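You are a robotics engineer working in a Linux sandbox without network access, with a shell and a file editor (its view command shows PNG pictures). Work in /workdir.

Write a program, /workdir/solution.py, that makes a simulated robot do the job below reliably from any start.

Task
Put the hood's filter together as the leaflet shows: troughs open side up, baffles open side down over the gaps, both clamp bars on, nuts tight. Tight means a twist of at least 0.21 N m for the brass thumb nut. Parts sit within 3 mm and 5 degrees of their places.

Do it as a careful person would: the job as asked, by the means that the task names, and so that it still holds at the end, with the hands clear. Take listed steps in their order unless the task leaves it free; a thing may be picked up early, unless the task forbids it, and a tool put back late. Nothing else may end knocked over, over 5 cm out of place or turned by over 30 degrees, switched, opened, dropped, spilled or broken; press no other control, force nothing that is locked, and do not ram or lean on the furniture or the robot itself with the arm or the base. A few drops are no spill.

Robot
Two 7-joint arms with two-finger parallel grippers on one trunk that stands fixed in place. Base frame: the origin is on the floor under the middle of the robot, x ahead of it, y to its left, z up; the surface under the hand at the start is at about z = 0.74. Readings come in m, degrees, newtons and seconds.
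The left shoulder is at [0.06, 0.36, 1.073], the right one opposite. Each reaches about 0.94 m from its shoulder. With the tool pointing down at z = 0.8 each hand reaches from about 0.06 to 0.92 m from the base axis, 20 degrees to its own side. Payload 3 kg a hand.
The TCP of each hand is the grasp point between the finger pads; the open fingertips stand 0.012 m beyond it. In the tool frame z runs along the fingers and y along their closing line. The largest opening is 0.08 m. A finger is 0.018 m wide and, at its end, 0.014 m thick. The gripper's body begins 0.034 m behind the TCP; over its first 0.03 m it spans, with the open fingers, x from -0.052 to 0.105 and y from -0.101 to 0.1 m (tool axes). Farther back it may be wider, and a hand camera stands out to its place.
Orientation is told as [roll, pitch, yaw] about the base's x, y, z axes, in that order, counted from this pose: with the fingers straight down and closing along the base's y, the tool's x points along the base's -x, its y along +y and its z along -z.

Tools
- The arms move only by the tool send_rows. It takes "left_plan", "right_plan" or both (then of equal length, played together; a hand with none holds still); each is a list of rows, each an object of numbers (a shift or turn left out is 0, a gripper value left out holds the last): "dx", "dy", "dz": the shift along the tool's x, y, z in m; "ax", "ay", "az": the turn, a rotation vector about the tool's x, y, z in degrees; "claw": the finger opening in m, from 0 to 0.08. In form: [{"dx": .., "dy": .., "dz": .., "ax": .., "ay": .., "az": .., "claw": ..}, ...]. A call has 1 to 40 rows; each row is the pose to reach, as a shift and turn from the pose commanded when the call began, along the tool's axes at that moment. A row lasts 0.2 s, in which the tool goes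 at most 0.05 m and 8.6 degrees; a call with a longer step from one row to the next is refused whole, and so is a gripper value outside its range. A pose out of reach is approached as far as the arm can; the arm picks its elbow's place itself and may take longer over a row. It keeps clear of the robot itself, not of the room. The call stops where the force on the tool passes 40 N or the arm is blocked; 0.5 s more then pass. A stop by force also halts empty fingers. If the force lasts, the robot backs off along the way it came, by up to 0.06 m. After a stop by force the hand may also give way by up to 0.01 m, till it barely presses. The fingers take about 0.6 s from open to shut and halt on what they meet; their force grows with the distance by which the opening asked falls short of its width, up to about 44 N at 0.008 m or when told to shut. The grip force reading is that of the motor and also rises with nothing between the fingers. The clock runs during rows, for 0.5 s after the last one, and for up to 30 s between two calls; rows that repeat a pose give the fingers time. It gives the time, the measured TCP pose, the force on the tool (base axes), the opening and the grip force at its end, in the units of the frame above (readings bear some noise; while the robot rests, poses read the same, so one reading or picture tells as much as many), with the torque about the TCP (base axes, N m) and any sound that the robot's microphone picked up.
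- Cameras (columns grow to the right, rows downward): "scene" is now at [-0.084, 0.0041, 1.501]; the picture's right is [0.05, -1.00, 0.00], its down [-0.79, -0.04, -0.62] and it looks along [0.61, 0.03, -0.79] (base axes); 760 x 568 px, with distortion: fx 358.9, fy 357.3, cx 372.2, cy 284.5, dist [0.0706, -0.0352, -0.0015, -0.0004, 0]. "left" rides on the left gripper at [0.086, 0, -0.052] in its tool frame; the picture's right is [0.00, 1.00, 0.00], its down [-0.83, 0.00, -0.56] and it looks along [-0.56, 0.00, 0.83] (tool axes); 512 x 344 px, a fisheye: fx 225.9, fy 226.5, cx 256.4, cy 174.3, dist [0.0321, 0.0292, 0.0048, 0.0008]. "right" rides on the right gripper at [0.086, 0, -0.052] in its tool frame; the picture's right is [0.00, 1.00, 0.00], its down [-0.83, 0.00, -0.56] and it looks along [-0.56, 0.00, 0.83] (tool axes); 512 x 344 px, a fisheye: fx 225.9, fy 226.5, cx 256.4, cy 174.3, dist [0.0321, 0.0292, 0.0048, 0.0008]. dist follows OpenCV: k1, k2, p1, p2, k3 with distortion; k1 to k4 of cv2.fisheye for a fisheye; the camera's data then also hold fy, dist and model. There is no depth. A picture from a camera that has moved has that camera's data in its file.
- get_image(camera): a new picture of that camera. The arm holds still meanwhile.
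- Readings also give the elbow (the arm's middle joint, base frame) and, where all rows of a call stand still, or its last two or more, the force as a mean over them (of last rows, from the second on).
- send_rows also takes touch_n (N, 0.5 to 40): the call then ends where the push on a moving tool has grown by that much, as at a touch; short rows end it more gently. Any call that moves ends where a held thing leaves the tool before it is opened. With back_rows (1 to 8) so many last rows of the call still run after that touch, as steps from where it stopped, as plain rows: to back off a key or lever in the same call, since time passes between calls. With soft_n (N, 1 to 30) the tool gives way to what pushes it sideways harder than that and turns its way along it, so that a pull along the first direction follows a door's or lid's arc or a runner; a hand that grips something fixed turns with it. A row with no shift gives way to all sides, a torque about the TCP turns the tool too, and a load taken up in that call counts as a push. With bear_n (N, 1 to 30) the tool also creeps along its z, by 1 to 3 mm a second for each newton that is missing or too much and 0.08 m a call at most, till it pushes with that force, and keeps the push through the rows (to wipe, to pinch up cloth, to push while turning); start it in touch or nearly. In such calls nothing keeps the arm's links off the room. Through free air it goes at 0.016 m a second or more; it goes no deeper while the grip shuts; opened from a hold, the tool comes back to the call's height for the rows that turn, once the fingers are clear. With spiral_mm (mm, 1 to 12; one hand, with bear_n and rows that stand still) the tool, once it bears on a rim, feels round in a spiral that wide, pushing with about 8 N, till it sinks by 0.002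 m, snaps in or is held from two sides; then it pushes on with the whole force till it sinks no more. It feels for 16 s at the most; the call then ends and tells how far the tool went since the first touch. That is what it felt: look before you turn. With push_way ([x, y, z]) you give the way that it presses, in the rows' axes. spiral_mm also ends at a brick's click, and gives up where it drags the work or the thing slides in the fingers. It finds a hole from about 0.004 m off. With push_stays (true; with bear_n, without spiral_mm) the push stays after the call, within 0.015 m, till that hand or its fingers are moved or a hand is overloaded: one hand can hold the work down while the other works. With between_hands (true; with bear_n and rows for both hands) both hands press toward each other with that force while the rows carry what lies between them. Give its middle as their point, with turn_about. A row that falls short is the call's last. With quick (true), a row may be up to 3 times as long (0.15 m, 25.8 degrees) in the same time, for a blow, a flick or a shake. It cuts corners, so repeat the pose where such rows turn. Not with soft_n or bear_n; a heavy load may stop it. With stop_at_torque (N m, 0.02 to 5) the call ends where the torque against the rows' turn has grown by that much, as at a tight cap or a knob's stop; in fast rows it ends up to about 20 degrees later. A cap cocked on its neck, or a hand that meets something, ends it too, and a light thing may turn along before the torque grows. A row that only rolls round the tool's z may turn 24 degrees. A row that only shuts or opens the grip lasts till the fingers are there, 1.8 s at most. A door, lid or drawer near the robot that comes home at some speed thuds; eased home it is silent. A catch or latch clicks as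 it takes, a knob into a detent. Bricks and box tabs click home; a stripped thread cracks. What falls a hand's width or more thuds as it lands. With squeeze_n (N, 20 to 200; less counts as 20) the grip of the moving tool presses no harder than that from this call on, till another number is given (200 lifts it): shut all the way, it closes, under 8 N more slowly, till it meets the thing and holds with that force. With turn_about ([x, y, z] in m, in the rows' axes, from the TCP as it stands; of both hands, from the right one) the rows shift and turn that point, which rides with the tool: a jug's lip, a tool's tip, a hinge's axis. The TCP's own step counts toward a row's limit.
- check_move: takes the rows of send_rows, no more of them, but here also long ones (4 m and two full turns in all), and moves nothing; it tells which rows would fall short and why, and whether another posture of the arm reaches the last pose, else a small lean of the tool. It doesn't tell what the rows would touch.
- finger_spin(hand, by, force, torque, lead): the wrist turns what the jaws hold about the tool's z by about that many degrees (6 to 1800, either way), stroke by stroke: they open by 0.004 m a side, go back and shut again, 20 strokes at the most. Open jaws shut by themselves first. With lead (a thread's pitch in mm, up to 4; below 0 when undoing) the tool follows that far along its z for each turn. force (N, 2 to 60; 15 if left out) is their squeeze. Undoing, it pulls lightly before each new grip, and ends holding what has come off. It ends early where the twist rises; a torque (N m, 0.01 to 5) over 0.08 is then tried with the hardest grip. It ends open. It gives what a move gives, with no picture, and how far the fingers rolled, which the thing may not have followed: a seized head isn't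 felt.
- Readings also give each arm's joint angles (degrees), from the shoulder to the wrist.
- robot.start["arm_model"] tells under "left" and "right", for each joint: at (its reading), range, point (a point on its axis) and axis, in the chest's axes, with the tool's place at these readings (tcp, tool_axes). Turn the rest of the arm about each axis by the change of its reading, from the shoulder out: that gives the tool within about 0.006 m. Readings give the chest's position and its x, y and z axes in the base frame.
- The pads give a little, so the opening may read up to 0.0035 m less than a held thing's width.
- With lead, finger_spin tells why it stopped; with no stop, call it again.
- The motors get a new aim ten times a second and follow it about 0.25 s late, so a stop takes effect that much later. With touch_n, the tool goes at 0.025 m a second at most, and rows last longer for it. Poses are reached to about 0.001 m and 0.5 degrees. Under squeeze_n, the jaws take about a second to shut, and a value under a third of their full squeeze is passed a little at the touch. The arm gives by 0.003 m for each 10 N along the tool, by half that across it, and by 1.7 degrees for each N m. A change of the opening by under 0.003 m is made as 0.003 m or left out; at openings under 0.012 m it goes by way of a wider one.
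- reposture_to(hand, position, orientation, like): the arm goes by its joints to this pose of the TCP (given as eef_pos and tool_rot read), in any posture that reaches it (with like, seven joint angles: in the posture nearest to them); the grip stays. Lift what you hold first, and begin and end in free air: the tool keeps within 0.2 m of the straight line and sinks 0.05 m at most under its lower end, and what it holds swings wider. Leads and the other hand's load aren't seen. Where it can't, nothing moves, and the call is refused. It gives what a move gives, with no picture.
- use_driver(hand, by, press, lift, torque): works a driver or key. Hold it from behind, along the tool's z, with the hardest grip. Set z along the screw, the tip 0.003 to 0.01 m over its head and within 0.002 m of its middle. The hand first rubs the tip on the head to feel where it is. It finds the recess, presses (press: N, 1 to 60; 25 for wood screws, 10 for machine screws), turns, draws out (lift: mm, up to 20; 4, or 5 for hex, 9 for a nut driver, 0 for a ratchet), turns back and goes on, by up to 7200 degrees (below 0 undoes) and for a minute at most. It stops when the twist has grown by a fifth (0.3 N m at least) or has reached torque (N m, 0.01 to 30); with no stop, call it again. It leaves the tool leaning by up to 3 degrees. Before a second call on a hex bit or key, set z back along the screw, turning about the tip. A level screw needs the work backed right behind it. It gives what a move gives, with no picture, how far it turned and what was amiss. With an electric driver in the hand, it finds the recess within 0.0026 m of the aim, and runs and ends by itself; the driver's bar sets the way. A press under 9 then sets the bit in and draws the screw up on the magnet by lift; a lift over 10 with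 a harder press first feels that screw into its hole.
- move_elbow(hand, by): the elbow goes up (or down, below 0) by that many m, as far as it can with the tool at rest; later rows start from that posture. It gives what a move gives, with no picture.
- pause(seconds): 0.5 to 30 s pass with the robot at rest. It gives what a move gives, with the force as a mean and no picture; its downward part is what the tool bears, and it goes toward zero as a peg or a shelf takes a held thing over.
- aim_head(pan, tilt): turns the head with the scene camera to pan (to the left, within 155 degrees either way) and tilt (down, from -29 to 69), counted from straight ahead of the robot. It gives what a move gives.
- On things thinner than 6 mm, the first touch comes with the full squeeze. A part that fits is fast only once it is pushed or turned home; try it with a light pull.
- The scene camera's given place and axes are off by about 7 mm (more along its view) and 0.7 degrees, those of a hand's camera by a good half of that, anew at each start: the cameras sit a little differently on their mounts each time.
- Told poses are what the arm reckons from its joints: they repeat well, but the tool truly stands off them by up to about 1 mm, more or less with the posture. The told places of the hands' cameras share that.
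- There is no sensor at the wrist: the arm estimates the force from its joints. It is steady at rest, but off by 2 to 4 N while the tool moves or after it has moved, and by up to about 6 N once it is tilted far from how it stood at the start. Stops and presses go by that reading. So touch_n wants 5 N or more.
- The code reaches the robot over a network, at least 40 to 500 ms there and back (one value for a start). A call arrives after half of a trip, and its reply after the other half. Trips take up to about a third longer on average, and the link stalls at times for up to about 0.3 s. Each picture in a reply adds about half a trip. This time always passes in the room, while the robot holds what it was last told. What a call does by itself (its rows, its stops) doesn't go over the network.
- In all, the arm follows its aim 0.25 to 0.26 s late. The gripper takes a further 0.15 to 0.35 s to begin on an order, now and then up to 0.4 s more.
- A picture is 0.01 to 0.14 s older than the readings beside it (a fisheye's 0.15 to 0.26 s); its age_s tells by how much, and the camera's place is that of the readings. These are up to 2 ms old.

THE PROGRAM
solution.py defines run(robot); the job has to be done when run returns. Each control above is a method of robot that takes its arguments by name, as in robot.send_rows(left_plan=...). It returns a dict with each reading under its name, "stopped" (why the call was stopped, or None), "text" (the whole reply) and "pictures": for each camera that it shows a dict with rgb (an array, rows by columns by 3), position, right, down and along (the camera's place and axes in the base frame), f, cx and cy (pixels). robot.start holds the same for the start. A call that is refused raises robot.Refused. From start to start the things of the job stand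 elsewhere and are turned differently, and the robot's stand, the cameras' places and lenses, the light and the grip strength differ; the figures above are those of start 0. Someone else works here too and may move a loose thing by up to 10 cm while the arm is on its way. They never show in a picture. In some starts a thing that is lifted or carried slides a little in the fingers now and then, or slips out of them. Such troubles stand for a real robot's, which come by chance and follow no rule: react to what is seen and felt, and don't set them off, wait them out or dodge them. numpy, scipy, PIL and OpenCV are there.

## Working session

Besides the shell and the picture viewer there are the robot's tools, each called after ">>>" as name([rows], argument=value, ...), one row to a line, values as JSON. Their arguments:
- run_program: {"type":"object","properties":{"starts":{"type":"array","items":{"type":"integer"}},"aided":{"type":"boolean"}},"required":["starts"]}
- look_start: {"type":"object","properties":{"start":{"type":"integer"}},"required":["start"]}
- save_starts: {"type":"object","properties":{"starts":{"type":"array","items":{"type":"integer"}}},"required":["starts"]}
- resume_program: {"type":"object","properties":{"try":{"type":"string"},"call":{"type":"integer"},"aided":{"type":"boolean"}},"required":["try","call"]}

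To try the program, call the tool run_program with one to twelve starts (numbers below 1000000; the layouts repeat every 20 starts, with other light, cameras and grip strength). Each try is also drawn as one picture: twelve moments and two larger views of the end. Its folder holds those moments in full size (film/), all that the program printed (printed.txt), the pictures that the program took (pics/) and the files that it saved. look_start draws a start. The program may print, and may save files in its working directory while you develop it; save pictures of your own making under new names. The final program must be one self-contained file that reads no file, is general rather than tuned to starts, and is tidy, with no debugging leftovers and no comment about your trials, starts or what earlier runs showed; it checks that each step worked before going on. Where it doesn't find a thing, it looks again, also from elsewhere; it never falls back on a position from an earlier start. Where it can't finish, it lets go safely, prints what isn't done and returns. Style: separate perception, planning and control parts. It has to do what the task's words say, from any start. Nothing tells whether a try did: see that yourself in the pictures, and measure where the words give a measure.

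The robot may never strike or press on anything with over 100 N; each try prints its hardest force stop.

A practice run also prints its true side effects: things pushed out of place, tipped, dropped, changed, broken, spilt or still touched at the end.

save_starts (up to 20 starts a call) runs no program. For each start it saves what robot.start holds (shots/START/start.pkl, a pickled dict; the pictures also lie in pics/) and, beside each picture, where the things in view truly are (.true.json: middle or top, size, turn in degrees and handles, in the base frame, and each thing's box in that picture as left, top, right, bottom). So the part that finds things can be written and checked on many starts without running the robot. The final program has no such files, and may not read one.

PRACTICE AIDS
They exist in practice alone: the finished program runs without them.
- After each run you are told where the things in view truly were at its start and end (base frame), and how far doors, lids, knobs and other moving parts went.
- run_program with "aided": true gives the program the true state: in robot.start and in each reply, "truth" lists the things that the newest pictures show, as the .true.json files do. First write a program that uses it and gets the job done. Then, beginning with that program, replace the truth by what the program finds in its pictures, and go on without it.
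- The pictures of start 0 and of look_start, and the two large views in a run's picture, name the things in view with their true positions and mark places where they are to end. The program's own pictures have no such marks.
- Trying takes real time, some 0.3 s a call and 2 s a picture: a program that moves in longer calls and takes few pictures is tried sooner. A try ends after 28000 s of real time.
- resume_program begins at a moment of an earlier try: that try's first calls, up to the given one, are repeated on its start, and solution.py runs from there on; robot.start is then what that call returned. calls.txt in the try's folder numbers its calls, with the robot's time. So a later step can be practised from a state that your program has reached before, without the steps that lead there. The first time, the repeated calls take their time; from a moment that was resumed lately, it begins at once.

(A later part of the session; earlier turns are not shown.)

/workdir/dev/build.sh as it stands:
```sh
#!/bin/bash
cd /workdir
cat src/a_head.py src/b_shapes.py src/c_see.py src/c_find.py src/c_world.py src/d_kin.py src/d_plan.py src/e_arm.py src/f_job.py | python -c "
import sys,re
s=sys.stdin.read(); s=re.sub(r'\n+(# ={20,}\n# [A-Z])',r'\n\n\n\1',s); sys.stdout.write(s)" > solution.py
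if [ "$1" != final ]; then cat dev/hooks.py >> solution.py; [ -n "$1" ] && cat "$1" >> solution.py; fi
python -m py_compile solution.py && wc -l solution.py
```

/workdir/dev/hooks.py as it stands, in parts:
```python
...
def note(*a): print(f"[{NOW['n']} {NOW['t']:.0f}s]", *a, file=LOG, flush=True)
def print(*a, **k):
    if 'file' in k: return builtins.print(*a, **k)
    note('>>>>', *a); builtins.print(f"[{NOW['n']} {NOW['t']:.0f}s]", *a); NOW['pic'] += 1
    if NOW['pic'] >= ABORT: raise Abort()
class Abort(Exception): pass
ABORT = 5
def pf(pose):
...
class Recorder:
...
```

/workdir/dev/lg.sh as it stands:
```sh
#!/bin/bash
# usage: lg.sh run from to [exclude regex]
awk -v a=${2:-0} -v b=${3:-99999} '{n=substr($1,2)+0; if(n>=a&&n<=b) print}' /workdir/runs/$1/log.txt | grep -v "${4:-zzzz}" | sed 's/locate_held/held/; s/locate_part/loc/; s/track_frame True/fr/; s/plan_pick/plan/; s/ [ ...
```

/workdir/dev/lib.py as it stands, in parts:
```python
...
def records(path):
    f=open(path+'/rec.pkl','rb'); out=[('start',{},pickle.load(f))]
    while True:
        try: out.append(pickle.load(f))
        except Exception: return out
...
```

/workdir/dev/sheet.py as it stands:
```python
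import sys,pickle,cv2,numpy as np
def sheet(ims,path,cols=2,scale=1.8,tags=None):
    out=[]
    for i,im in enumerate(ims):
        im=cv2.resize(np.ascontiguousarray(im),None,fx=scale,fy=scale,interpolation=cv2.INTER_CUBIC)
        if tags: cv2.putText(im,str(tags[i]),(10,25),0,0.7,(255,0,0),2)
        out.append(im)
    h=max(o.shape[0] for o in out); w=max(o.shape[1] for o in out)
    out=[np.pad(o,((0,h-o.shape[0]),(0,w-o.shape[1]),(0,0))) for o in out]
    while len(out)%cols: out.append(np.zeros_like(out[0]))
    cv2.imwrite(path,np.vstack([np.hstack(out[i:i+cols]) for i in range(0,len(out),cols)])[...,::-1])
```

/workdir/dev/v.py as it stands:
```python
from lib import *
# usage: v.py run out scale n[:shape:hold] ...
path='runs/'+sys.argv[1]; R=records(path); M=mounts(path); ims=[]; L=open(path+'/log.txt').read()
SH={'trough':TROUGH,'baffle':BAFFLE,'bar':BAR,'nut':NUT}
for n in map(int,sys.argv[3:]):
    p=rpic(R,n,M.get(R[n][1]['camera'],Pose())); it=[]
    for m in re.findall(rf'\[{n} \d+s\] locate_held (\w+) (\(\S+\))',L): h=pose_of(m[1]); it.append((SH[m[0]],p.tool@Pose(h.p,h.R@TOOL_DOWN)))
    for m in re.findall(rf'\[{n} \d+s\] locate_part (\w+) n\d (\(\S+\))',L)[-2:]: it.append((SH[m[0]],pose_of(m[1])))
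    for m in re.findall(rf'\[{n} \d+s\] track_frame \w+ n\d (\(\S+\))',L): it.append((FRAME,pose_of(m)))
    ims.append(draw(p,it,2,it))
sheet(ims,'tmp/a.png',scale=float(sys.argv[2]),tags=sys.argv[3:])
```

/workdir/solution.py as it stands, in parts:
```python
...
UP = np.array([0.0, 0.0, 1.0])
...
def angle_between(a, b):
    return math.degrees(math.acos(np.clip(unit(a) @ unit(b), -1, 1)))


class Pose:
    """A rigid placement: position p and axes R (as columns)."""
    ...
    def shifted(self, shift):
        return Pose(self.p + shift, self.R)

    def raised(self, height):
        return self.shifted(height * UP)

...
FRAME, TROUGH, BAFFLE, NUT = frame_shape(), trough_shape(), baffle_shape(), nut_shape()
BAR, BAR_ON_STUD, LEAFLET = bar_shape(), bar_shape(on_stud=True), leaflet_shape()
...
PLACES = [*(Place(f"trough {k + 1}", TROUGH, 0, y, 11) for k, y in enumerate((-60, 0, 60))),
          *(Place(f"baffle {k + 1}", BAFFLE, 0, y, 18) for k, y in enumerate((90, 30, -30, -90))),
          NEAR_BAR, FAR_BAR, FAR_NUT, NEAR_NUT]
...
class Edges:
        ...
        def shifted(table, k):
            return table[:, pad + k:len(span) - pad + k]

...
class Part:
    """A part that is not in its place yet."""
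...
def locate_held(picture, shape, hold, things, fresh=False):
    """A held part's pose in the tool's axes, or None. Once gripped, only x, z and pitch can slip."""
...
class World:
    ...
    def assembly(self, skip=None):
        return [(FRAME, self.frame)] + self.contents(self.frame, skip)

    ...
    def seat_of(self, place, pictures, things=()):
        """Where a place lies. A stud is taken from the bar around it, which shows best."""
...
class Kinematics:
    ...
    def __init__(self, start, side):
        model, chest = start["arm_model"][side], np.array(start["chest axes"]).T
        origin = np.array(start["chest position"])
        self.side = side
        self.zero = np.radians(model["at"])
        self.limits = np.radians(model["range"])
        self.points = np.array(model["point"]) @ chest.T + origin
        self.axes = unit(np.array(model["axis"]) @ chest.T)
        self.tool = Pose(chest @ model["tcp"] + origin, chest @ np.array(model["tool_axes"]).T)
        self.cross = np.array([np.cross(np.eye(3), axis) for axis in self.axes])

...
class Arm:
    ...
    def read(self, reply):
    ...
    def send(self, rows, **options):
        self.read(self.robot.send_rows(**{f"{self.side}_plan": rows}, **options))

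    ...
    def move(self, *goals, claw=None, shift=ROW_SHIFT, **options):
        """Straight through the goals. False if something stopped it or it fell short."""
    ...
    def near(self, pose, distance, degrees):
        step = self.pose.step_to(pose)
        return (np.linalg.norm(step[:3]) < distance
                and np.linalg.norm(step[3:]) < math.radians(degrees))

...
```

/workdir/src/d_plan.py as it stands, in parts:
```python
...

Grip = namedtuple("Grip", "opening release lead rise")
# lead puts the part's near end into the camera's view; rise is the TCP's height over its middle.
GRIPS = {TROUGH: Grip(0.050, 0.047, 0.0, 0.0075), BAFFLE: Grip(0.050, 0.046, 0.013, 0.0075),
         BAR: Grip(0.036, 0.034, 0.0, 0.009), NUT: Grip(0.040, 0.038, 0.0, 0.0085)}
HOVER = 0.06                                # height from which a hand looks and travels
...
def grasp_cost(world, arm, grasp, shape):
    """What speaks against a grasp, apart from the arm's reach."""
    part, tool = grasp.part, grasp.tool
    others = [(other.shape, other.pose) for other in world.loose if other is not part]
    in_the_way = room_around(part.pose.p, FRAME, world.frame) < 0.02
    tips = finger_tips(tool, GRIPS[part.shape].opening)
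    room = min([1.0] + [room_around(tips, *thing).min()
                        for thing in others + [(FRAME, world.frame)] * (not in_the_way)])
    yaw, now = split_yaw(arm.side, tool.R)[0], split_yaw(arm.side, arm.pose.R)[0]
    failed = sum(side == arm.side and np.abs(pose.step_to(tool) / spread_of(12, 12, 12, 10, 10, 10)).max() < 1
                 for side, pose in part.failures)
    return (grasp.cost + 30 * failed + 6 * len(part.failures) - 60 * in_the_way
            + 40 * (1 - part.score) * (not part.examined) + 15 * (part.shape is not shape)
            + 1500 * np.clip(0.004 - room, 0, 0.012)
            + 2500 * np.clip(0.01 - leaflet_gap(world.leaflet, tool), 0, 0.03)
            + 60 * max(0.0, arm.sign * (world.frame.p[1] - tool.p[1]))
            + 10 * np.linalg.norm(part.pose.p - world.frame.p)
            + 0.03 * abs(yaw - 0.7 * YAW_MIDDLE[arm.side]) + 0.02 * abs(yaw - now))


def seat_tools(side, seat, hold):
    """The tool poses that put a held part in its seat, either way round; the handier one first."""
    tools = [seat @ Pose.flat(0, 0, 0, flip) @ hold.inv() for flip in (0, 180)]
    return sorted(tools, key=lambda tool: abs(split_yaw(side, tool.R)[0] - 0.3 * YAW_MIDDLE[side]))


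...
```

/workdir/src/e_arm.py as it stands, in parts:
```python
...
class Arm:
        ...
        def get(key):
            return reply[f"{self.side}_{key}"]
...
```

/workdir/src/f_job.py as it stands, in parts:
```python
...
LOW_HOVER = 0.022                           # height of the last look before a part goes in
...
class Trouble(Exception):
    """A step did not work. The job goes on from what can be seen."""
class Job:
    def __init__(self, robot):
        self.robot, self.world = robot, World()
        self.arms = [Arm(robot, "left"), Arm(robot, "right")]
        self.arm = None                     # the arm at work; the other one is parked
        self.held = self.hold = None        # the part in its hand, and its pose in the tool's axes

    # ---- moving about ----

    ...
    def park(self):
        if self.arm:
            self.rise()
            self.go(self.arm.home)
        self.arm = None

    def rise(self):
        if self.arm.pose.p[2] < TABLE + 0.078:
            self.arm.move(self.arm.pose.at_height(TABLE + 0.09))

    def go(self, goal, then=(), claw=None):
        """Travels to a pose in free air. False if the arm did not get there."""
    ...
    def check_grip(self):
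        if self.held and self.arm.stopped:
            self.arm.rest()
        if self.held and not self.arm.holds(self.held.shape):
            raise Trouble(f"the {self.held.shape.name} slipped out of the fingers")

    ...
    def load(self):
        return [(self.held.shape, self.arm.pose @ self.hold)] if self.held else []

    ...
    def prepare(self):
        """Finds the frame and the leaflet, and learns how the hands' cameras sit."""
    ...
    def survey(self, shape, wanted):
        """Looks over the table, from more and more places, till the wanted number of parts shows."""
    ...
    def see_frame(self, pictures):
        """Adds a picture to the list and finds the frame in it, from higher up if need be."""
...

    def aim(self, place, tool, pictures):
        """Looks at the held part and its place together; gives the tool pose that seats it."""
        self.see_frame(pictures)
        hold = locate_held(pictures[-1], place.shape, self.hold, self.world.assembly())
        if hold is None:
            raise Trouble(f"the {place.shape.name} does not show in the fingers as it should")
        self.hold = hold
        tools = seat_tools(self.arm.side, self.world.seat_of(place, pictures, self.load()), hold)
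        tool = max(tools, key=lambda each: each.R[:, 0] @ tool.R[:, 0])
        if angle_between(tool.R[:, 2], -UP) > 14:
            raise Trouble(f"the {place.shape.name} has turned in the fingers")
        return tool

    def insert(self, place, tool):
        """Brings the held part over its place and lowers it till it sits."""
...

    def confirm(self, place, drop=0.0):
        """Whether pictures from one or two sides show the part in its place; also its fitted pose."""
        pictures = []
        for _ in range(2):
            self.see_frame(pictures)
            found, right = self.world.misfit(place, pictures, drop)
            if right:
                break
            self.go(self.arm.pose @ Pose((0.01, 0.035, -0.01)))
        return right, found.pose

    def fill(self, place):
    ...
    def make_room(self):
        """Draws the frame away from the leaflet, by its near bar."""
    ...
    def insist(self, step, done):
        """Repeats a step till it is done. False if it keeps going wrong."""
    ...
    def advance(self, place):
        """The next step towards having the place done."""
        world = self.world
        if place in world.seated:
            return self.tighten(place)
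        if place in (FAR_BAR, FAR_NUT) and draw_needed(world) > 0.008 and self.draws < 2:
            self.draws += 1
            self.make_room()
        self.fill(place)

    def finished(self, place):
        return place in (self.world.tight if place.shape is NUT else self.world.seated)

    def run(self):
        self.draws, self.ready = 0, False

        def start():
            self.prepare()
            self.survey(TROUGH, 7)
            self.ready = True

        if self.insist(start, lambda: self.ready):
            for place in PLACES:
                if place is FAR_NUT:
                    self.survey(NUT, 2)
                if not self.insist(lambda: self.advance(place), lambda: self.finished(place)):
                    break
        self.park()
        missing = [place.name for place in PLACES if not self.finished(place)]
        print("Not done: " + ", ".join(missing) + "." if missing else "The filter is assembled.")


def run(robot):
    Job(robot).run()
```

View /workdir/start0/pics/000_scene.png

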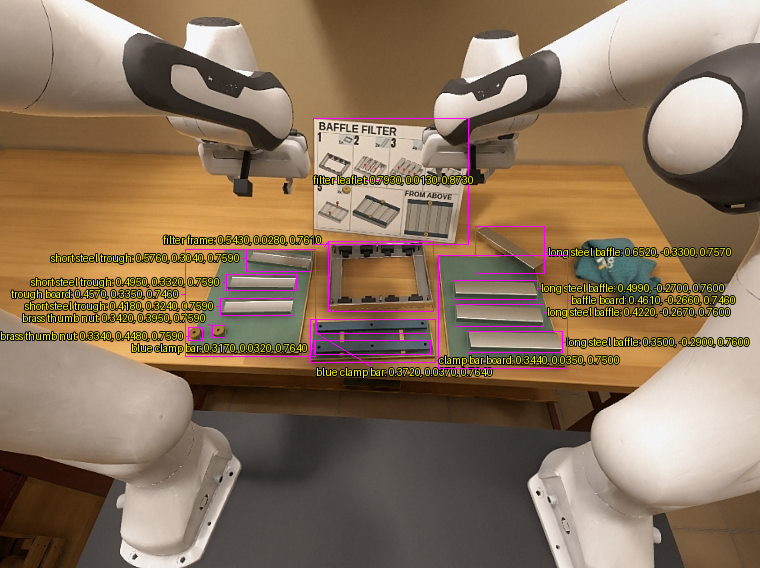

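```bash
cd /workdir && W=175 dev/lg.sh 012_start16 70 150 'loc_part\|plan_pick' | head -70
```

```text
[71] fr n1 (651.7,33.8,739.6|.0,-.2,3.6) sup .76/200 err .7,-.2,-.4 /-.4 T0,761
[71] held trough (-1.0,.5,7.2|.1,-1.1,-.1) err 1.0,1.2,-.0 /-.1 T0,813 sup .47/126,.47/126
[74] fr n2 (651.7,33.8,739.8|.0,-.2,3.6) sup .65/375 err .7,-.2,-.2 /-.4 T0,761
[74] held trough (-.6,.5,7.2|.1,-1.2,-.1) err .8,1.0,-.7 /.4 T1,773 sup .54/127,.54/127
[77] lower trough 2 True rest (.2,-.1,-.0,-.3,-.0,.2) w .0417 F [-.8, 1.2, 3.0]
[78] grip .047 -> .0468 at (650.9,33.1,757.8|.4,1.0,3.4)
[81] fr n1 (651.7,33.6,739.8|.1,-.1,3.6) sup .70/277 err .7,.6,-.2 /-.4 T0,761
[81] misfit trough 2 True (-.4,-.4,1.1,.2,-.2,-.0) drop .0 sup .67/132 err .3,.1,.9 /-.4 T0,751
[84] loc trough n1 (685.6,330.7,759.0|.0,.0,-92.1) sup .88/132 err .6,.7,.0 /-.1 T0,759
[84] loc baffle n1 (689.7,340.4,771.7|2.3,-1.0,-91.8) sup .71/101 err 81.7,614.4,11.7 /-1.8 T0,760
[87] loc trough n2 (685.4,330.5,759.0|.0,.0,-92.0) sup .91/264 err .4,.5,.0 /-.0 T0,759
[91] >>>> Trying again: the fingers do not get down beside the trough.
[96] loc trough n1 (753.6,-290.0,754.9|5.7,2.0,30.7) sup .59/132 err 98.6,-263.0,3.9 /26.6 T0,751
[96] loc baffle n1 (766.1,-281.5,757.7|1.2,4.7,29.8) sup .68/138 err -.9,1.5,.7 /.8 T5,757
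[96] >>>> Trying again: what looked like a trough is a baffle.
[100] loc trough n1 (678.9,338.8,747.0|.0,.0,-93.6) sup .08/132 err 38.9,-29.2,-12.0 /.4 T0,759
[100] loc trough n1 (640.8,367.6,759.0|.0,.0,-94.0) sup .87/132 err .8,-.4,.0 /.0 T0,759
[103] loc trough n2 (640.7,368.0,759.0|.0,.0,-94.0) sup .84/264 err .7,-.0,.0 /.0 T0,759
[107] grip .0 -> .0414 at (641.4,367.6,766.8|.0,-.4,85.7)
[109] held trough (-.3,-.2,7.0|.2,.1,-.5) err .6,-.1,.8 /.2 T0,759 sup .69/131,.69/131
[113] fr n1 (652.0,33.4,739.9|-.0,-.1,3.6) sup .68/172 err 1.0,.4,-.1 /-.4 T0,761
[113] held trough (-.6,-.2,7.4|.2,.3,-.5) err 1.1,.7,.7 /.5 T0,811 sup .37/132,.38/132
[116] fr n2 (651.9,33.4,739.8|-.1,-.2,3.7) sup .54/339 err .9,.4,-.2 /-.3 T0,761
[116] held trough (-.6,-.1,7.5|.2,.1,-.4) err 1.0,.3,.9 /-.5 T0,772 sup .61/132,.61/132
[119] lower trough 3 True rest (.6,-.5,-.9,-.1,-.2,.1) w .0414 F [-.1, -.8, 1.2]
[120] grip .047 -> .0475 at (646.8,92.9,759.1|.2,-.5,3.2)
[123] fr n1 (651.8,33.3,739.9|.0,.0,3.6) sup .62/250 err .8,.3,-.1 /-.4 T0,761
[123] misfit trough 3 True (-.5,-.6,.9,-.2,-.3,-.0) drop .0 sup .72/125 err .6,-.4,.8 /-.4 T0,751
[128] loc baffle n1 (766.2,-281.8,756.3|.5,3.7,30.1) sup .67/138 err -.8,1.2,-.7 /1.0 T5,757
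[131] loc baffle n2 (766.6,-282.6,754.6|-.2,2.9,30.1) sup .63/316 err -.4,.4,-2.4 /1.2 T5,757
[135] grip .0 -> .0419 at (755.5,-289.0,763.9|.1,2.8,30.2)
[137] held baffle (-13.4,1.3,6.3|.2,1.8,.0) err -.9,.6,-.0 /.2 T5,757 sup .57/127,.58/126
[142] fr n1 (651.3,34.5,740.0|.0,.1,3.8) sup .58/169 err .3,1.5,.0 /-.2 T0,761
[142] held baffle (-12.5,1.3,5.9|.2,1.8,.1) err -1.3,1.4,.0 /-.1 T3,820 sup .46/128,.47/127
[145] fr n2 (651.4,34.2,740.1|.1,-.2,3.9) sup .22/106 err .4,1.2,.1 /-.1 T0,761
[145] held baffle (-11.4,1.3,5.7|.2,1.6,.0) err -2.2,1.2,.6 /-.1 T3,779 sup .40/127,.40/125
[150] lower baffle 1 False rest (-1.1,.3,-7.4,.2,-.1,.1) w .0417 F [-.8, .1, -.3]
```

```bash
cd /workdir && python dev/v.py 012_start16 0.75 215 219 222 145
```

```text
(no output)
```

View /workdir/tmp/a.png

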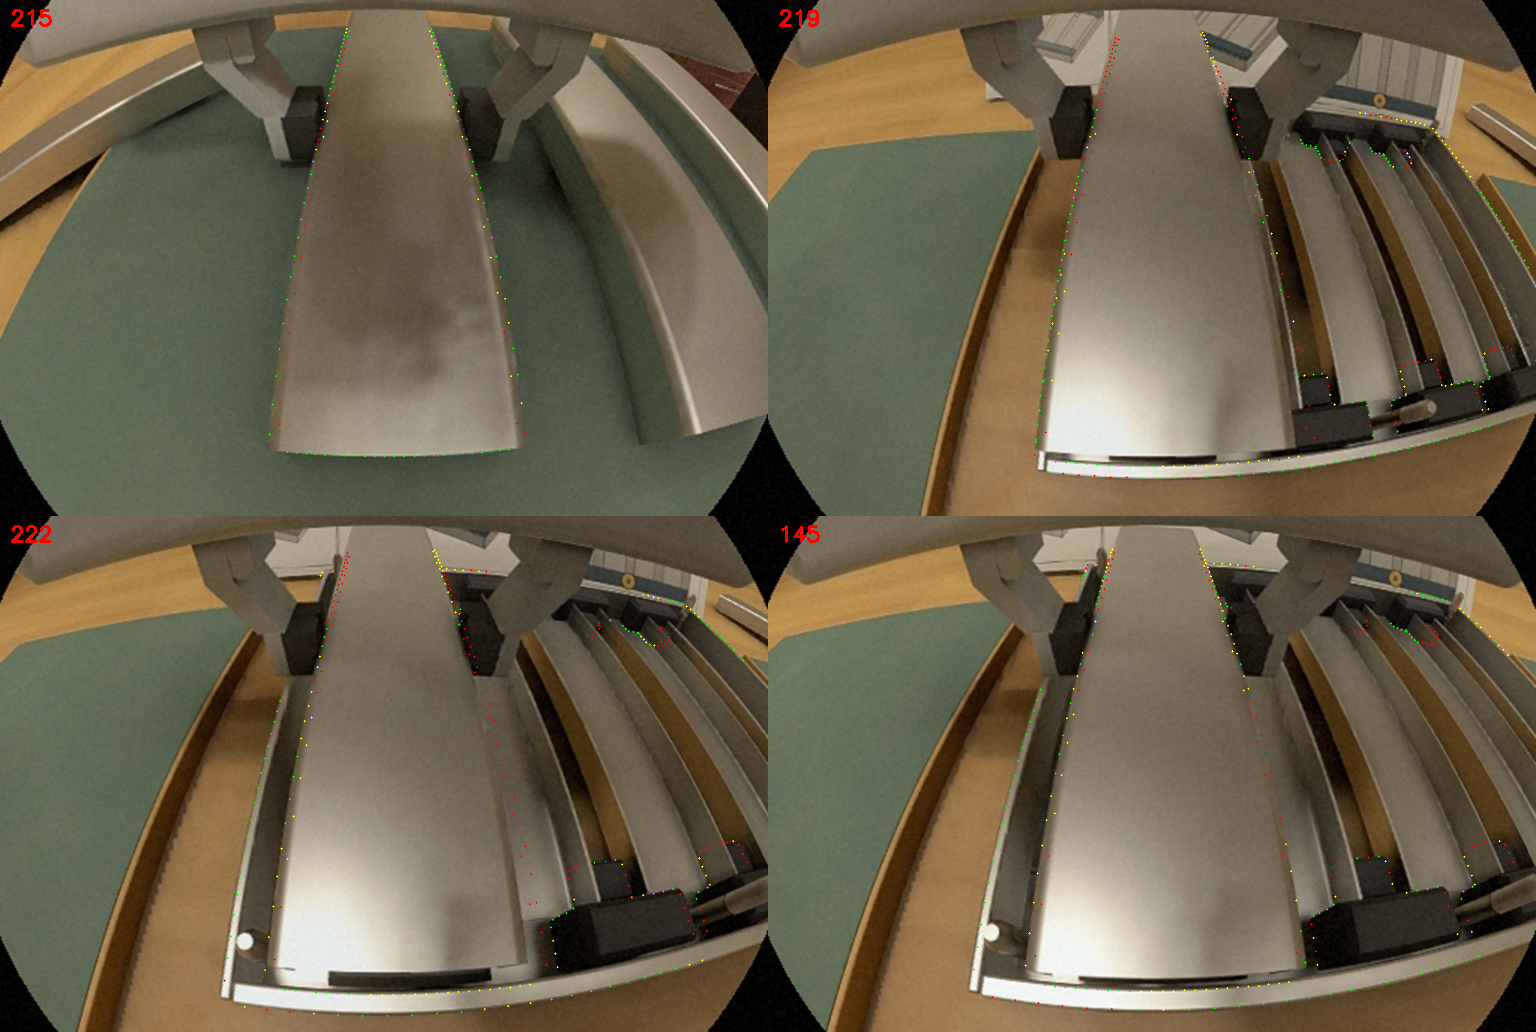

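```bash
cd /workdir && sed -n 84,95p runs/012_start16/calls.txt | cut -c1-200; python - <<'E'
import sys; sys.path.insert(0,'dev')
from lib import *
R=records('runs/012_start16')
for n in range(84,93):
    name,k,r=R[n]
    if name=='get_image':
        print(n,[(t['name'],np.round(t['centre'],3).tolist(),t['yaw']) for t in r['truth'] if 'trough' in t['name']]); continue
    print(n,name,{a:b for a,b in k.items() if 'plan' not in a},r.get('left_eef_pos'),r.get('left_ft_force'),r.get('stopped'),r.get('left_width'))
E
```

```text
84 127.0 s get_image
85 129.8 s send_rows
86 130.9 s pause
87 131.0 s get_image
88 133.4 s send_rows
89 134.3 s send_rows
90 136.0 s send_rows
91 137.1 s send_rows
92 138.1 s send_rows
93 141.4 s send_rows
94 144.2 s send_rows
95 145.3 s pause
84 [('short steel trough', [0.685, 0.33, 0.759], -2.0), ('short steel trough', [0.651, 0.033, 0.751], 94.0), ('short steel trough', [0.655, -0.027, 0.751], 94.0), ('trough board', [0.57, 0.33, 0.746], -90.0)]
85 send_rows {} [0.6853, 0.3307, 0.8267] [3.1, 1.9, -0.3] None 0.0497
86 pause {'seconds': 0.5} [0.6853, 0.3307, 0.8265] [3.4, 1.4, -0.6] None 0.0497
87 [('short steel trough', [0.685, 0.33, 0.759], -2.0), ('short steel trough', [0.651, 0.033, 0.751], 94.0), ('short steel trough', [0.655, -0.027, 0.751], 94.0), ('trough board', [0.57, 0.33, 0.746], -90.0)]
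88 send_rows {} [0.6854, 0.3307, 0.8266] [3.3, 1.4, -0.4] None 0.0497
89 send_rows {} [0.686, 0.3306, 0.7944] [-2.3, 0.9, 0.2] None 0.0497
90 send_rows {'touch_n': 8} [0.6863, 0.3297, 0.7788] [-0.5, 2.3, 2.2] stopped in row 1 (left hand): the force on the tool changed by as much as was asked; the commanded pose now lies on the row's line, as far along as the tool got 0.0497
91 send_rows {'touch_n': 10} [0.6862, 0.3299, 0.7788] [-0.2, 2.3, 2.2] stopped in row 1 (left hand): the force on the tool changed by as much as was asked; the commanded pose now lies on the row's line, as far along as the tool got 0.0497
92 send_rows {} [0.6858, 0.3307, 0.8296] [-1.6, 2.6, 0.7] None 0.0497
```

```bash
cd /workdir && python - <<'E'
import re
def sub(path,a,b):
    s=open(path).read(); assert s.count(a)==1,(path,a,s.count(a)); open(path,'w').write(s.replace(a,b))
sub('src/d_plan.py','''Grip = namedtuple("Grip", "opening release lead rise")
# lead puts the part's near end into the camera's view; rise is the TCP's height over its middle.
GRIPS = {TROUGH: Grip(0.050, 0.047, 0.0, 0.0075), BAFFLE: Grip(0.050, 0.046, 0.013, 0.0075),
         BAR: Grip(0.036, 0.034, 0.0, 0.009), NUT: Grip(0.040, 0.038, 0.0, 0.0085)}''',
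'''# lead puts the part's near end into the camera's view; rise is the TCP's height over its middle;
# overhang brings that end out over the frame's wall, where it shows against something other than steel.
Grip = namedtuple("Grip", "opening release lead rise overhang")
GRIPS = {TROUGH: Grip(0.050, 0.047, 0.0, 0.0075, 0.038), BAFFLE: Grip(0.050, 0.046, 0.013, 0.0075, 0.022),
         BAR: Grip(0.036, 0.034, 0.0, 0.009, 0.0), NUT: Grip(0.040, 0.038, 0.0, 0.0085, 0.0)}''')
sub('src/d_plan.py','grasp.cost + 30 * failed + 6 * len(part.failures)','grasp.cost + 30 * max(0, failed - 1) + 3 * len(part.failures)')
s=open('src/f_job.py').read()
a=s.index('    def aim(self'); b=s.index('    def confirm(self')
s=s[:a]+'''    def aim(self, place, tool, pictures, hold_shows=True):
        """Looks at the held part and its place together; gives the tool pose that seats it."""
        self.see_frame(pictures)
        if hold_shows:
            hold = locate_held(pictures[-1], place.shape, self.hold, self.world.assembly())
            if hold is None:
                raise Trouble(f"the {place.shape.name} does not show in the fingers as it should")
            self.hold = hold
        tools = seat_tools(self.arm.side, self.world.seat_of(place, pictures, self.load()), self.hold)
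        tool = max(tools, key=lambda each: each.R[:, 0] @ tool.R[:, 0])
        if angle_between(tool.R[:, 2], -UP) > 14:
            raise Trouble(f"the {place.shape.name} has turned in the fingers")
        return tool

    def line_up(self, place, tool):
        """Brings the held part just over its place; gives the tool pose that seats it."""
        arm, overhang = self.arm, GRIPS[place.shape].overhang
        for _ in range(4):
            self.rise()
            self.go(tool.raised(HOVER).shifted(overhang * tool.R[:, 0]), [tool.raised(HOVER), tool])
            pictures, planned = [], tool
            tool = self.aim(place, tool, pictures)
            if np.linalg.norm(tool.p - planned.p) < 0.015:
                arm.move(tool.raised(HOVER - 0.012), tool.raised(LOW_HOVER))
                tool = self.aim(place, tool, pictures, hold_shows=not overhang)
                if arm.near(tool.raised(LOW_HOVER), 0.004, 2.5):
                    return tool
        raise Trouble(f"the {place.shape.name} does not stay over its place")

    def lower(self, place, tool):
        """Feels the held part down. True if it came to rest at the height of its seat."""
        arm = self.arm

        def is_down():
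            self.check_grip()
            return arm.pose.p[2] - tool.p[2] < 0.0035

        arm.move(tool.raised(LOW_HOVER - 0.003))
        arm.move(tool.raised(-0.005), touch_n=6)
        if not is_down():
            arm.move(tool.raised(-0.005), touch_n=8)
        if not is_down() or place.shape is NUT:
            arm.send([{"dz": 0.0}] * 2, bear_n=8, spiral_mm=2.5 if place.shape is NUT else 4)
        return is_down()

    def insert(self, place, tool):
        for _ in range(3):
            tool = self.line_up(place, tool)
            if self.lower(place, tool):
                return
        raise Trouble(f"the {place.name} does not go into its place")

'''+s[b:]
s=s.replace('''        self.held = self.hold = None        # the part in its hand, and its pose in the tool's axes
''','''        self.held = self.hold = None        # the part in its hand, and its pose in the tool's axes
        self.ready, self.draws = False, 0
''')
a=s.index('    def run(self):'); b=s.index('def run(robot):')
s=s[:a]+'''    def start(self):
        self.prepare()
        self.survey(TROUGH, 7)
        self.ready = True

    def run(self):
        if self.insist(self.start, lambda: self.ready):
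            for place in PLACES:
                if not self.insist(lambda: self.advance(place), lambda: self.finished(place)):
                    break
        self.park()
        missing = [place.name for place in PLACES if not self.finished(place)]
        print("Not done: " + ", ".join(missing) + "." if missing else "The filter is assembled.")


'''+s[b:]
s=s.replace('''            self.make_room()
        self.fill(place)
''','''            self.make_room()
        if place.shape is NUT:
            self.survey(NUT, 1)
        self.fill(place)
''')
open('src/f_job.py','w').write(s)
E
cat >> dev/hooks.py <<'E'
# checkpoints for resume_program
SHAPES = {s.name: s for s in (TROUGH, BAFFLE, BAR, NUT)}
raw = lambda p: None if p is None else (p.p.tolist(), p.R.tolist())
cook = lambda r: None if r is None else Pose(*r)
def dump_state(job):
    w = job.world
    return dict(frame=raw(w.frame), leaflet=raw(w.leaflet), shift=w.scene_shift.tolist(), seated=[p.name for p in w.seated], tight=[p.name for p in w.tight],
                loose=[(p.shape.name, raw(p.pose), float(p.score), p.examined, raw(p.home)) for p in w.loose], mounts=[raw(a.mount) for a in job.arms],
                arm=job.arm and job.arms.index(job.arm), draws=job.draws)
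def load_state(job, s):
    w = job.world; by = {p.name: p for p in PLACES}
    w.frame, w.leaflet, w.scene_shift = cook(s['frame']), cook(s['leaflet']), np.array(s['shift'])
    w.seated, w.tight = [by[n] for n in s['seated']], [by[n] for n in s['tight']]
    for n, pose, score, ex, home in s['loose']:
        p = Part(SHAPES[n], cook(pose), score); p.examined, p.home = ex, cook(home); w.loose.append(p)
    for a, m in zip(job.arms, s['mounts']): a.mount = cook(m)
    job.arm = None if s['arm'] is None else job.arms[s['arm']]
    job.ready, job.draws = True, s['draws']
_advance = Job.advance
def advance(job, place):
    note('==== ' + place.name)
    with open('states.txt', 'a') as f: builtins.print(NOW['n'], repr(dump_state(job)), file=f)
    return _advance(job, place)
Job.advance = advance
STATE = None
def run(robot):
    try:
        if STATE and 'arm_model' not in robot.start: robot.start['arm_model'] = STATE['arm_model']
        job = Job(Recorder(robot))
        if STATE: load_state(job, STATE); NOW['n'] = STATE['n']
        job.run()
    except Abort: pass
    except Exception:
        note(traceback.format_exc()); raise
E
python - <<'E'
s=open('/workdir/dev/hooks.py').read()
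s=s.replace('''def run(robot):
    try: Job(Recorder(robot)).run()
    except Abort: pass
    except Exception:
        note(traceback.format_exc()); raise
''','',1).replace('ABORT = 5','ABORT = 8')
open('/workdir/dev/hooks.py','w').write(s)
E
cat > dev/resume.py <<'E'
# usage: resume.py run call  -> builds solution.py with the state saved at that call
import sys,pickle,subprocess,numpy as np
run,call=sys.argv[1],int(sys.argv[2])
s=[eval(l.split(' ',1)[1]) for l in open(f'runs/{run}/states.txt') if int(l.split()[0])==call][-1]
s['n']=call; s['arm_model']=pickle.load(open(f'runs/{run}/rec.pkl','rb'))['arm_model']
def plain(o): return {k:plain(v) for k,v in o.items()} if isinstance(o,dict) else o.tolist() if isinstance(o,np.ndarray) else o
open('tmp/state.py','w').write(f'STATE = {plain(s)!r}\n'+''.join(open(f).read() for f in sys.argv[3:]))
subprocess.run(['dev/build.sh','tmp/state.py'])
E
dev/build.sh
```

```text
1755 solution.py
```

>>> run_program(starts=[0,16,3,13], aided=true)

```text
start 0: the program ran to its end; ended at 1080 s after 623 calls; force stops 0; side effects: none; picture: runs/013_start0/film.png
truly, at the start (base frame, m): filter frame middle [0.543, 0.028, 0.761], turned -85.0 degrees; short steel trough middle [0.576, 0.304, 0.759], turned -6.0 degrees; short steel trough middle [0.495, 0.332, 0.759], turned 2.0 degrees; short steel trough middle [0.418, 0.324, 0.759], turned 4.0 degrees; long steel baffle middle [0.652, -0.33, 0.757], turned -52.0 degrees; long steel baffle middle [0.499, -0.27, 0.76], turned 1.0 degrees; long steel baffle middle [0.422, -0.267, 0.76], turned 0.0 degrees; long steel baffle middle [0.35, -0.29, 0.76], turned -178.0 degrees; blue clamp bar middle [0.317, 0.032, 0.764], turned -85.0 degrees; blue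 clamp bar middle [0.372, 0.037, 0.764], turned -85.0 degrees; brass thumb nut middle [0.334, 0.448, 0.759], turned -118.0 degrees; brass thumb nut middle [0.342, 0.395, 0.759], turned -71.0 degrees; filter leaflet middle [0.793, 0.013, 0.873], turned -96.0 degrees; trough board middle [0.457, 0.335, 0.746], turned -88.0 degrees; baffle board middle [0.461, -0.266, 0.746], turned -89.0 degrees; clamp bar board middle [0.344, 0.035, 0.75], turned -85.0 degrees
truly, at the end (base frame, m): filter frame middle [0.548, 0.002, 0.761], turned -81.0 degrees; short steel trough middle [0.54, 0.062, 0.751], turned 99.0 degrees; short steel trough middle [0.558, -0.057, 0.751], turned 99.0 degrees; short steel trough middle [0.549, 0.003, 0.751], turned 99.0 degrees; long steel baffle middle [0.652, -0.336, 0.757], turned -49.0 degrees; long steel baffle middle [0.544, 0.032, 0.758], turned -81.0 degrees; long steel baffle middle [0.535, 0.091, 0.758], turned 99.0 degrees; long steel baffle middle [0.553, -0.028, 0.758], turned 99.0 degrees; blue clamp bar middle [0.317, 0.032, 0.764], turned -85.0 degrees; blue clamp bar middle [0.372, 0.037, 0.764], turned -85.0 degrees; brass thumb nut middle [0.334, 0.448, 0.759], turned -118.0 degrees; brass thumb nut middle [0.342, 0.395, 0.759], turned -71.0 degrees; clamp bar board middle [0.344, 0.035, 0.75], turned -85.0 degrees; filter leaflet middle [0.793, 0.013, 0.873], turned -96.0 degrees; trough board middle [0.457, 0.335, 0.746], turned -88.0 degrees; baffle board middle [0.459, -0.276, 0.746], turned -88.0 degrees
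[193 330s] Trying again: the baffle 2 does not go into its place.
[250 445s] Trying again: the baffle 2 does not go into its place.
[309 537s] Trying again: the baffle 2 does not go into its place.
[369 634s] Trying again: the baffle 2 does not go into its place.
[429 726s] Trying again: the baffle 2 does not go into its place.
[487 843s] Trying again: the baffle 2 does not go into its place.
[580 1027s] Trying again: the baffle 3 does not go into its place.
[623 1080s] Trying again: the baffle 3 does not sit right.

start 16: the program ran to its end; ended at 806 s after 458 calls; force stops 0; side effects: bf baffle2 is still touched; picture: runs/013_start16/film.png
truly, at the start (base frame, m): filter frame middle [0.651, 0.034, 0.761], turned -86.0 degrees; short steel trough middle [0.685, 0.33, 0.759], turned -2.0 degrees; short steel trough middle [0.608, 0.325, 0.759], turned 0.0 degrees; short steel trough middle [0.483, 0.255, 0.759], turned 68.0 degrees; long steel baffle middle [0.767, -0.283, 0.757], turned -61.0 degrees; long steel baffle middle [0.608, -0.274, 0.76], turned 0.0 degrees; long steel baffle middle [0.531, -0.27, 0.76], turned -1.0 degrees; long steel baffle middle [0.454, -0.274, 0.76], turned -2.0 degrees; blue clamp bar middle [0.428, 0.024, 0.764], turned -93.0 degrees; blue clamp bar middle [0.484, 0.021, 0.764], turned -93.0 degrees; brass thumb nut middle [0.521, 0.345, 0.759], turned -163.0 degrees; brass thumb nut middle [0.448, 0.401, 0.759], turned 124.0 degrees; baffle board middle [0.57, -0.27, 0.746], turned -90.0 degrees; trough board middle [0.57, 0.33, 0.746], turned -90.0 degrees; clamp bar board middle [0.456, 0.023, 0.75], turned -93.0 degrees
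truly, at the end (base frame, m): filter frame middle [0.649, 0.012, 0.761], turned -82.0 degrees; short steel trough middle [0.641, 0.072, 0.751], turned 98.0 degrees; short steel trough middle [0.657, -0.047, 0.751], turned 98.0 degrees; short steel trough middle [0.648, 0.012, 0.751], turned 98.0 degrees; long steel baffle middle [0.77, -0.283, 0.757], turned -60.0 degrees; long steel baffle middle [0.635, 0.101, 0.758], turned -82.0 degrees; long steel baffle middle [0.637, 0.106, 0.774], turned -81.0 degrees; long steel baffle middle [0.461, -0.274, 0.76], turned -2.0 degrees; blue clamp bar middle [0.428, 0.024, 0.764], turned -93.0 degrees; blue clamp bar middle [0.484, 0.021, 0.764], turned -93.0 degrees; brass thumb nut middle [0.521, 0.345, 0.759], turned -163.0 degrees; brass thumb nut middle [0.448, 0.401, 0.759], turned 124.0 degrees; clamp bar board middle [0.456, 0.023, 0.75], turned -93.0 degrees; trough board middle [0.57, 0.33, 0.746], turned -90.0 degrees; filter leaflet middle [0.884, 0.07, 0.873], turned -91.0 degrees; baffle board middle [0.579, -0.27, 0.746], turned -90.0 degrees
[42 72s] Trying again: the fingers did not shut on the trough as planned.
[156 214s] Trying again: the baffle 1 does not sit right.
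[169 235s] Trying again: the baffle is not where it was seen.
[222 348s] Trying again: the baffle 1 does not go into its place.
[279 461s] Trying again: the baffle 1 does not go into its place.
[336 572s] Trying again: the baffle 1 does not go into its place.
[401 692s] Trying again: the baffle 1 does not go into its place.
[458 806s] Trying again: the baffle 1 does not go into its place.

start 3: the program ran to its end; ended at 723 s after 410 calls; force stops 0; side effects: bf baffle0 is still touched; picture: runs/013_start3/film.png
truly, at the start (base frame, m): filter frame middle [0.649, 0.088, 0.761], turned -87.0 degrees; short steel trough middle [0.685, 0.38, 0.759], turned -2.0 degrees; short steel trough middle [0.608, 0.375, 0.759], turned 0.0 degrees; short steel trough middle [0.531, 0.37, 0.759], turned 2.0 degrees; long steel baffle middle [0.69, -0.256, 0.76], turned -170.0 degrees; long steel baffle middle [0.605, -0.219, 0.76], turned -1.0 degrees; long steel baffle middle [0.528, -0.214, 0.76], turned -2.0 degrees; long steel baffle middle [0.44, -0.294, 0.76], turned 1.0 degrees; blue clamp bar middle [0.427, 0.081, 0.764], turned -93.0 degrees; blue clamp bar middle [0.483, 0.078, 0.764], turned -93.0 degrees; brass thumb nut middle [0.392, 0.374, 0.753], turned 82.0 degrees; brass thumb nut middle [0.398, 0.28, 0.753], turned 118.0 degrees; baffle board middle [0.567, -0.214, 0.746], turned -91.0 degrees; trough board middle [0.57, 0.38, 0.746], turned -90.0 degrees; clamp bar board middle [0.455, 0.08, 0.75], turned -93.0 degrees; teal t-shirt middle [0.696, -0.548, 0.762], its own corners (two of the hem, then the upper outer ends) [[0.719, -0.598, 0.743], [0.69, -0.544, 0.742], [0.757, -0.515, 0.741], [0.58, -0.592, 0.741]], the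 middle of its top edge [0.66, -0.502, 0.742], 22% lying open
truly, at the end (base frame, m): filter frame middle [0.646, 0.112, 0.761], turned -90.0 degrees; short steel trough middle [0.647, 0.173, 0.751], turned 90.0 degrees; short steel trough middle [0.647, 0.112, 0.751], turned 90.0 degrees; short steel trough middle [0.646, 0.052, 0.751], turned 90.0 degrees; long steel baffle middle [0.647, 0.2, 0.774], turned 90.0 degrees; long steel baffle middle [0.646, 0.203, 0.758], turned -90.0 degrees; long steel baffle middle [0.528, -0.214, 0.76], turned -2.0 degrees; long steel baffle middle [0.44, -0.294, 0.76], turned 1.0 degrees; blue clamp bar middle [0.427, 0.081, 0.764], turned -93.0 degrees; blue clamp bar middle [0.483, 0.078, 0.764], turned -93.0 degrees; brass thumb nut middle [0.392, 0.374, 0.753], turned 82.0 degrees; brass thumb nut middle [0.398, 0.281, 0.753], turned 119.0 degrees; clamp bar board middle [0.455, 0.08, 0.75], turned -93.0 degrees; trough board middle [0.57, 0.38, 0.746], turned -90.0 degrees; filter leaflet middle [0.91, 0.043, 0.873], turned -91.0 degrees; baffle board middle [0.567, -0.214, 0.746], turned -91.0 degrees
[43 76s] Trying again: the trough slipped out of the fingers.
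[156 229s] Trying again: the baffle 1 does not sit right.
[169 251s] Trying again: the baffle is not where it was seen.
[222 366s] Trying again: the baffle 1 does not go into its place.
[279 480s] Trying again: the baffle 1 does not go into its place.
[301 509s] Trying again: the baffle slipped out of the fingers.
[353 612s] Trying again: the baffle 1 does not go into its place.
[410 723s] Trying again: the baffle 1 does not go into its place.

start 13: the program ran to its end; ended at 376 s after 237 calls; force stops 1, the hardest at 40 N; side effects: bf board b is still touched; picture: runs/013_start13/film.png
truly, at the start (base frame, m): filter frame middle [0.496, 0.038, 0.761], turned -97.0 degrees; short steel trough middle [0.537, 0.413, 0.759], turned 14.0 degrees; short steel trough middle [0.456, 0.332, 0.759], turned 1.0 degrees; short steel trough middle [0.379, 0.325, 0.759], turned 3.0 degrees; long steel baffle middle [0.58, -0.314, 0.754], turned -175.0 degrees; long steel baffle middle [0.457, -0.273, 0.76], turned 4.0 degrees; long steel baffle middle [0.38, -0.274, 0.76], turned 3.0 degrees; long steel baffle middle [0.303, -0.283, 0.76], turned 2.0 degrees; blue clamp bar middle [0.269, 0.037, 0.764], turned -91.0 degrees; blue clamp bar middle [0.325, 0.036, 0.764], turned -91.0 degrees; brass thumb nut middle [0.321, 0.376, 0.759], turned 164.0 degrees; brass thumb nut middle [0.257, 0.355, 0.759], turned 151.0 degrees; trough board middle [0.418, 0.336, 0.746], turned -89.0 degrees; filter leaflet middle [0.772, 0.046, 0.873], turned -83.0 degrees; baffle board middle [0.419, -0.271, 0.746], turned -86.0 degrees; clamp bar board middle [0.297, 0.037, 0.75], turned -91.0 degrees
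truly, at the end (base frame, m): filter frame middle [0.498, 0.042, 0.761], turned -97.0 degrees; short steel trough middle [0.498, 0.043, 0.751], turned 83.0 degrees; short steel trough middle [0.491, -0.018, 0.751], turned 83.0 degrees; short steel trough middle [0.468, 0.318, 0.759], turned 3.0 degrees; long steel baffle middle [0.598, -0.314, 0.748], turned -176.0 degrees; long steel baffle middle [0.451, -0.273, 0.76], turned 4.0 degrees; long steel baffle middle [0.374, -0.274, 0.76], turned 3.0 degrees; long steel baffle middle [0.297, -0.282, 0.76], turned 2.0 degrees; blue clamp bar middle [0.269, 0.037, 0.764], turned -91.0 degrees; blue clamp bar middle [0.325, 0.036, 0.764], turned -91.0 degrees; brass thumb nut middle [0.321, 0.376, 0.759], turned 164.0 degrees; brass thumb nut middle [0.257, 0.355, 0.759], turned 151.0 degrees; baffle board middle [0.411, -0.271, 0.746], turned -86.0 degrees; teal t-shirt middle [0.545, -0.598, 0.762], its own corners (two of the hem, then the upper outer ends) [[0.568, -0.649, 0.743], [0.539, -0.594, 0.742], [0.607, -0.566, 0.741], [0.43, -0.642, 0.741]], the middle of its top edge [0.51, -0.553, 0.742], 22% lying open; trough board middle [0.418, 0.336, 0.746], turned -89.0 degrees; filter leaflet middle [0.772, 0.046, 0.873], turned -83.0 degrees
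[80 161s] Trying again: the trough 1 does not go into its place.
[102 188s] Trying again: the trough slipped out of the fingers.
[170 274s] Trying again: what looked like a trough is a baffle.
[174 279s] Trying again: what looked like a trough is a baffle.
[178 289s] Trying again: what looked like a trough is a baffle.
[210 340s] Trying again: the fingers did not shut on the trough as planned.
[224 356s] Trying again: the fingers did not shut on the trough as planned.
[237 376s] Trying again: the fingers do not get down beside the trough.
```

```bash
cd /workdir; W=200 dev/lg.sh 013_start0 122 195 'locate_part\|plan_pick' | head -60
```

```text
[126] grip .0 -> .0416 at (420.5,-255.8,767.2|.2,-.2,-90.1)
[128] held baffle (-12.5,-.5,6.9|.3,-.1,-.1) err -1.0,-1.3,.3 /.0 T0,760 sup .59/134,.60/134
[132] fr n1 (541.9,27.9,741.3|.1,.1,5.2) sup .54/155 err -1.1,-.1,1.3 /.2 T0,761
[132] held baffle (-11.3,-.6,6.4|.3,-.2,-.2) err -.3,-.9,.5 /-.2 T0,817 sup .40/129,.40/131
[135] fr n2 (542.4,26.6,739.7|.2,.1,5.3) sup .18/110 err -.6,-1.4,-.3 /.3 T0,761
[138] lower baffle 1 True rest (-.9,.4,-1.0,.1,-.4,.1) w .0416 F [-.3, .4, .5]
[139] grip .046 -> .0455 at (523.3,116.1,765.5|.3,.0,5.1)
[142] fr n1 (542.3,27.3,740.3|.0,-.1,5.1) sup .53/256 err -.7,-1.7,.3 /.1 T0,761
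[142] misfit baffle 1 True (-1.4,.0,1.2,-.4,-.9,.0) drop .0 sup .43/178 err -1.3,-1.2,1.6 /.1 T0,758
[142] ==== baffle 2
[152] grip .0 -> .0416 at (498.2,-283.7,767.6|-.1,.1,90.9)
[154] held baffle (-13.3,.7,7.6|-.3,.0,-.1) err -1.6,-.3,-.1 /-.0 T0,760 sup .58/129,.58/128
[158] fr n1 (542.1,26.2,738.9|-.3,-.1,4.6) sup .67/157 err -.9,-2.8,-1.1 /-.4 T0,761
[158] held baffle (-13.7,.6,3.7|-.3,-1.5,-.1) err -.1,1.0,4.2 /.7 T1,819 sup .28/123,.35/126
[161] fr n2 (542.2,27.0,739.3|-.2,.4,5.2) sup .52/132 err -.8,-2.0,-.7 /.2 T0,761
[167]    send_rows the right tool went since the first touch: [.0002, .0001, -.0006]
[167] lower baffle 2 False rest (-.4,.3,-4.1,-.2,.2,.1) w .0416 F [-1.4, -2.2, 7.0]
[171] fr n1 (542.9,24.9,739.5|-.1,.4,5.3) sup .66/148 err -.1,-2.1,-.5 /.3 T0,761
[171] held baffle (-13.6,.6,2.2|-.3,-.5,-.1) err -.8,.1,4.4 /.1 T0,815 sup .30/121,.33/120
[174] fr n2 (542.6,25.2,739.2|-.2,.6,5.3) sup .54/326 err -.4,-1.8,-.8 /.3 T0,761
[180]    send_rows the right tool went since the first touch: [.0002, -.0006, -.0005]
[180] lower baffle 2 False rest (-.8,-.1,-5.5,-.1,-.5,-.4) w .0416 F [-.6, -2.7, 4.3]
[184] fr n1 (543.5,22.9,739.1|-.2,-.0,5.3) sup .68/147 err -.5,-2.1,-.9 /.3 T0,761
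[184] held baffle (-13.4,.6,2.3|-.3,-.8,-.1) err -1.1,.6,3.7 /.5 T0,814 sup .34/121,.33/122
[187] fr n2 (543.3,23.0,738.8|-.1,.3,5.5) sup .52/331 err -.7,-2.0,-1.2 /.5 T0,761
[193]    send_rows the right tool went since the first touch: [.0, -.0001, -.0003]
[193] lower baffle 2 False rest (-.7,1.1,-5.4,-.1,-.1,.3) w .0416 F [-2.5, -5.6, 5.9]
[193] >>>> Trying again: the baffle 2 does not go into its place.
```

```bash
cd /workdir && python dev/v.py 013_start0 0.75 154 158 132 171
```

```text
(no output)
```

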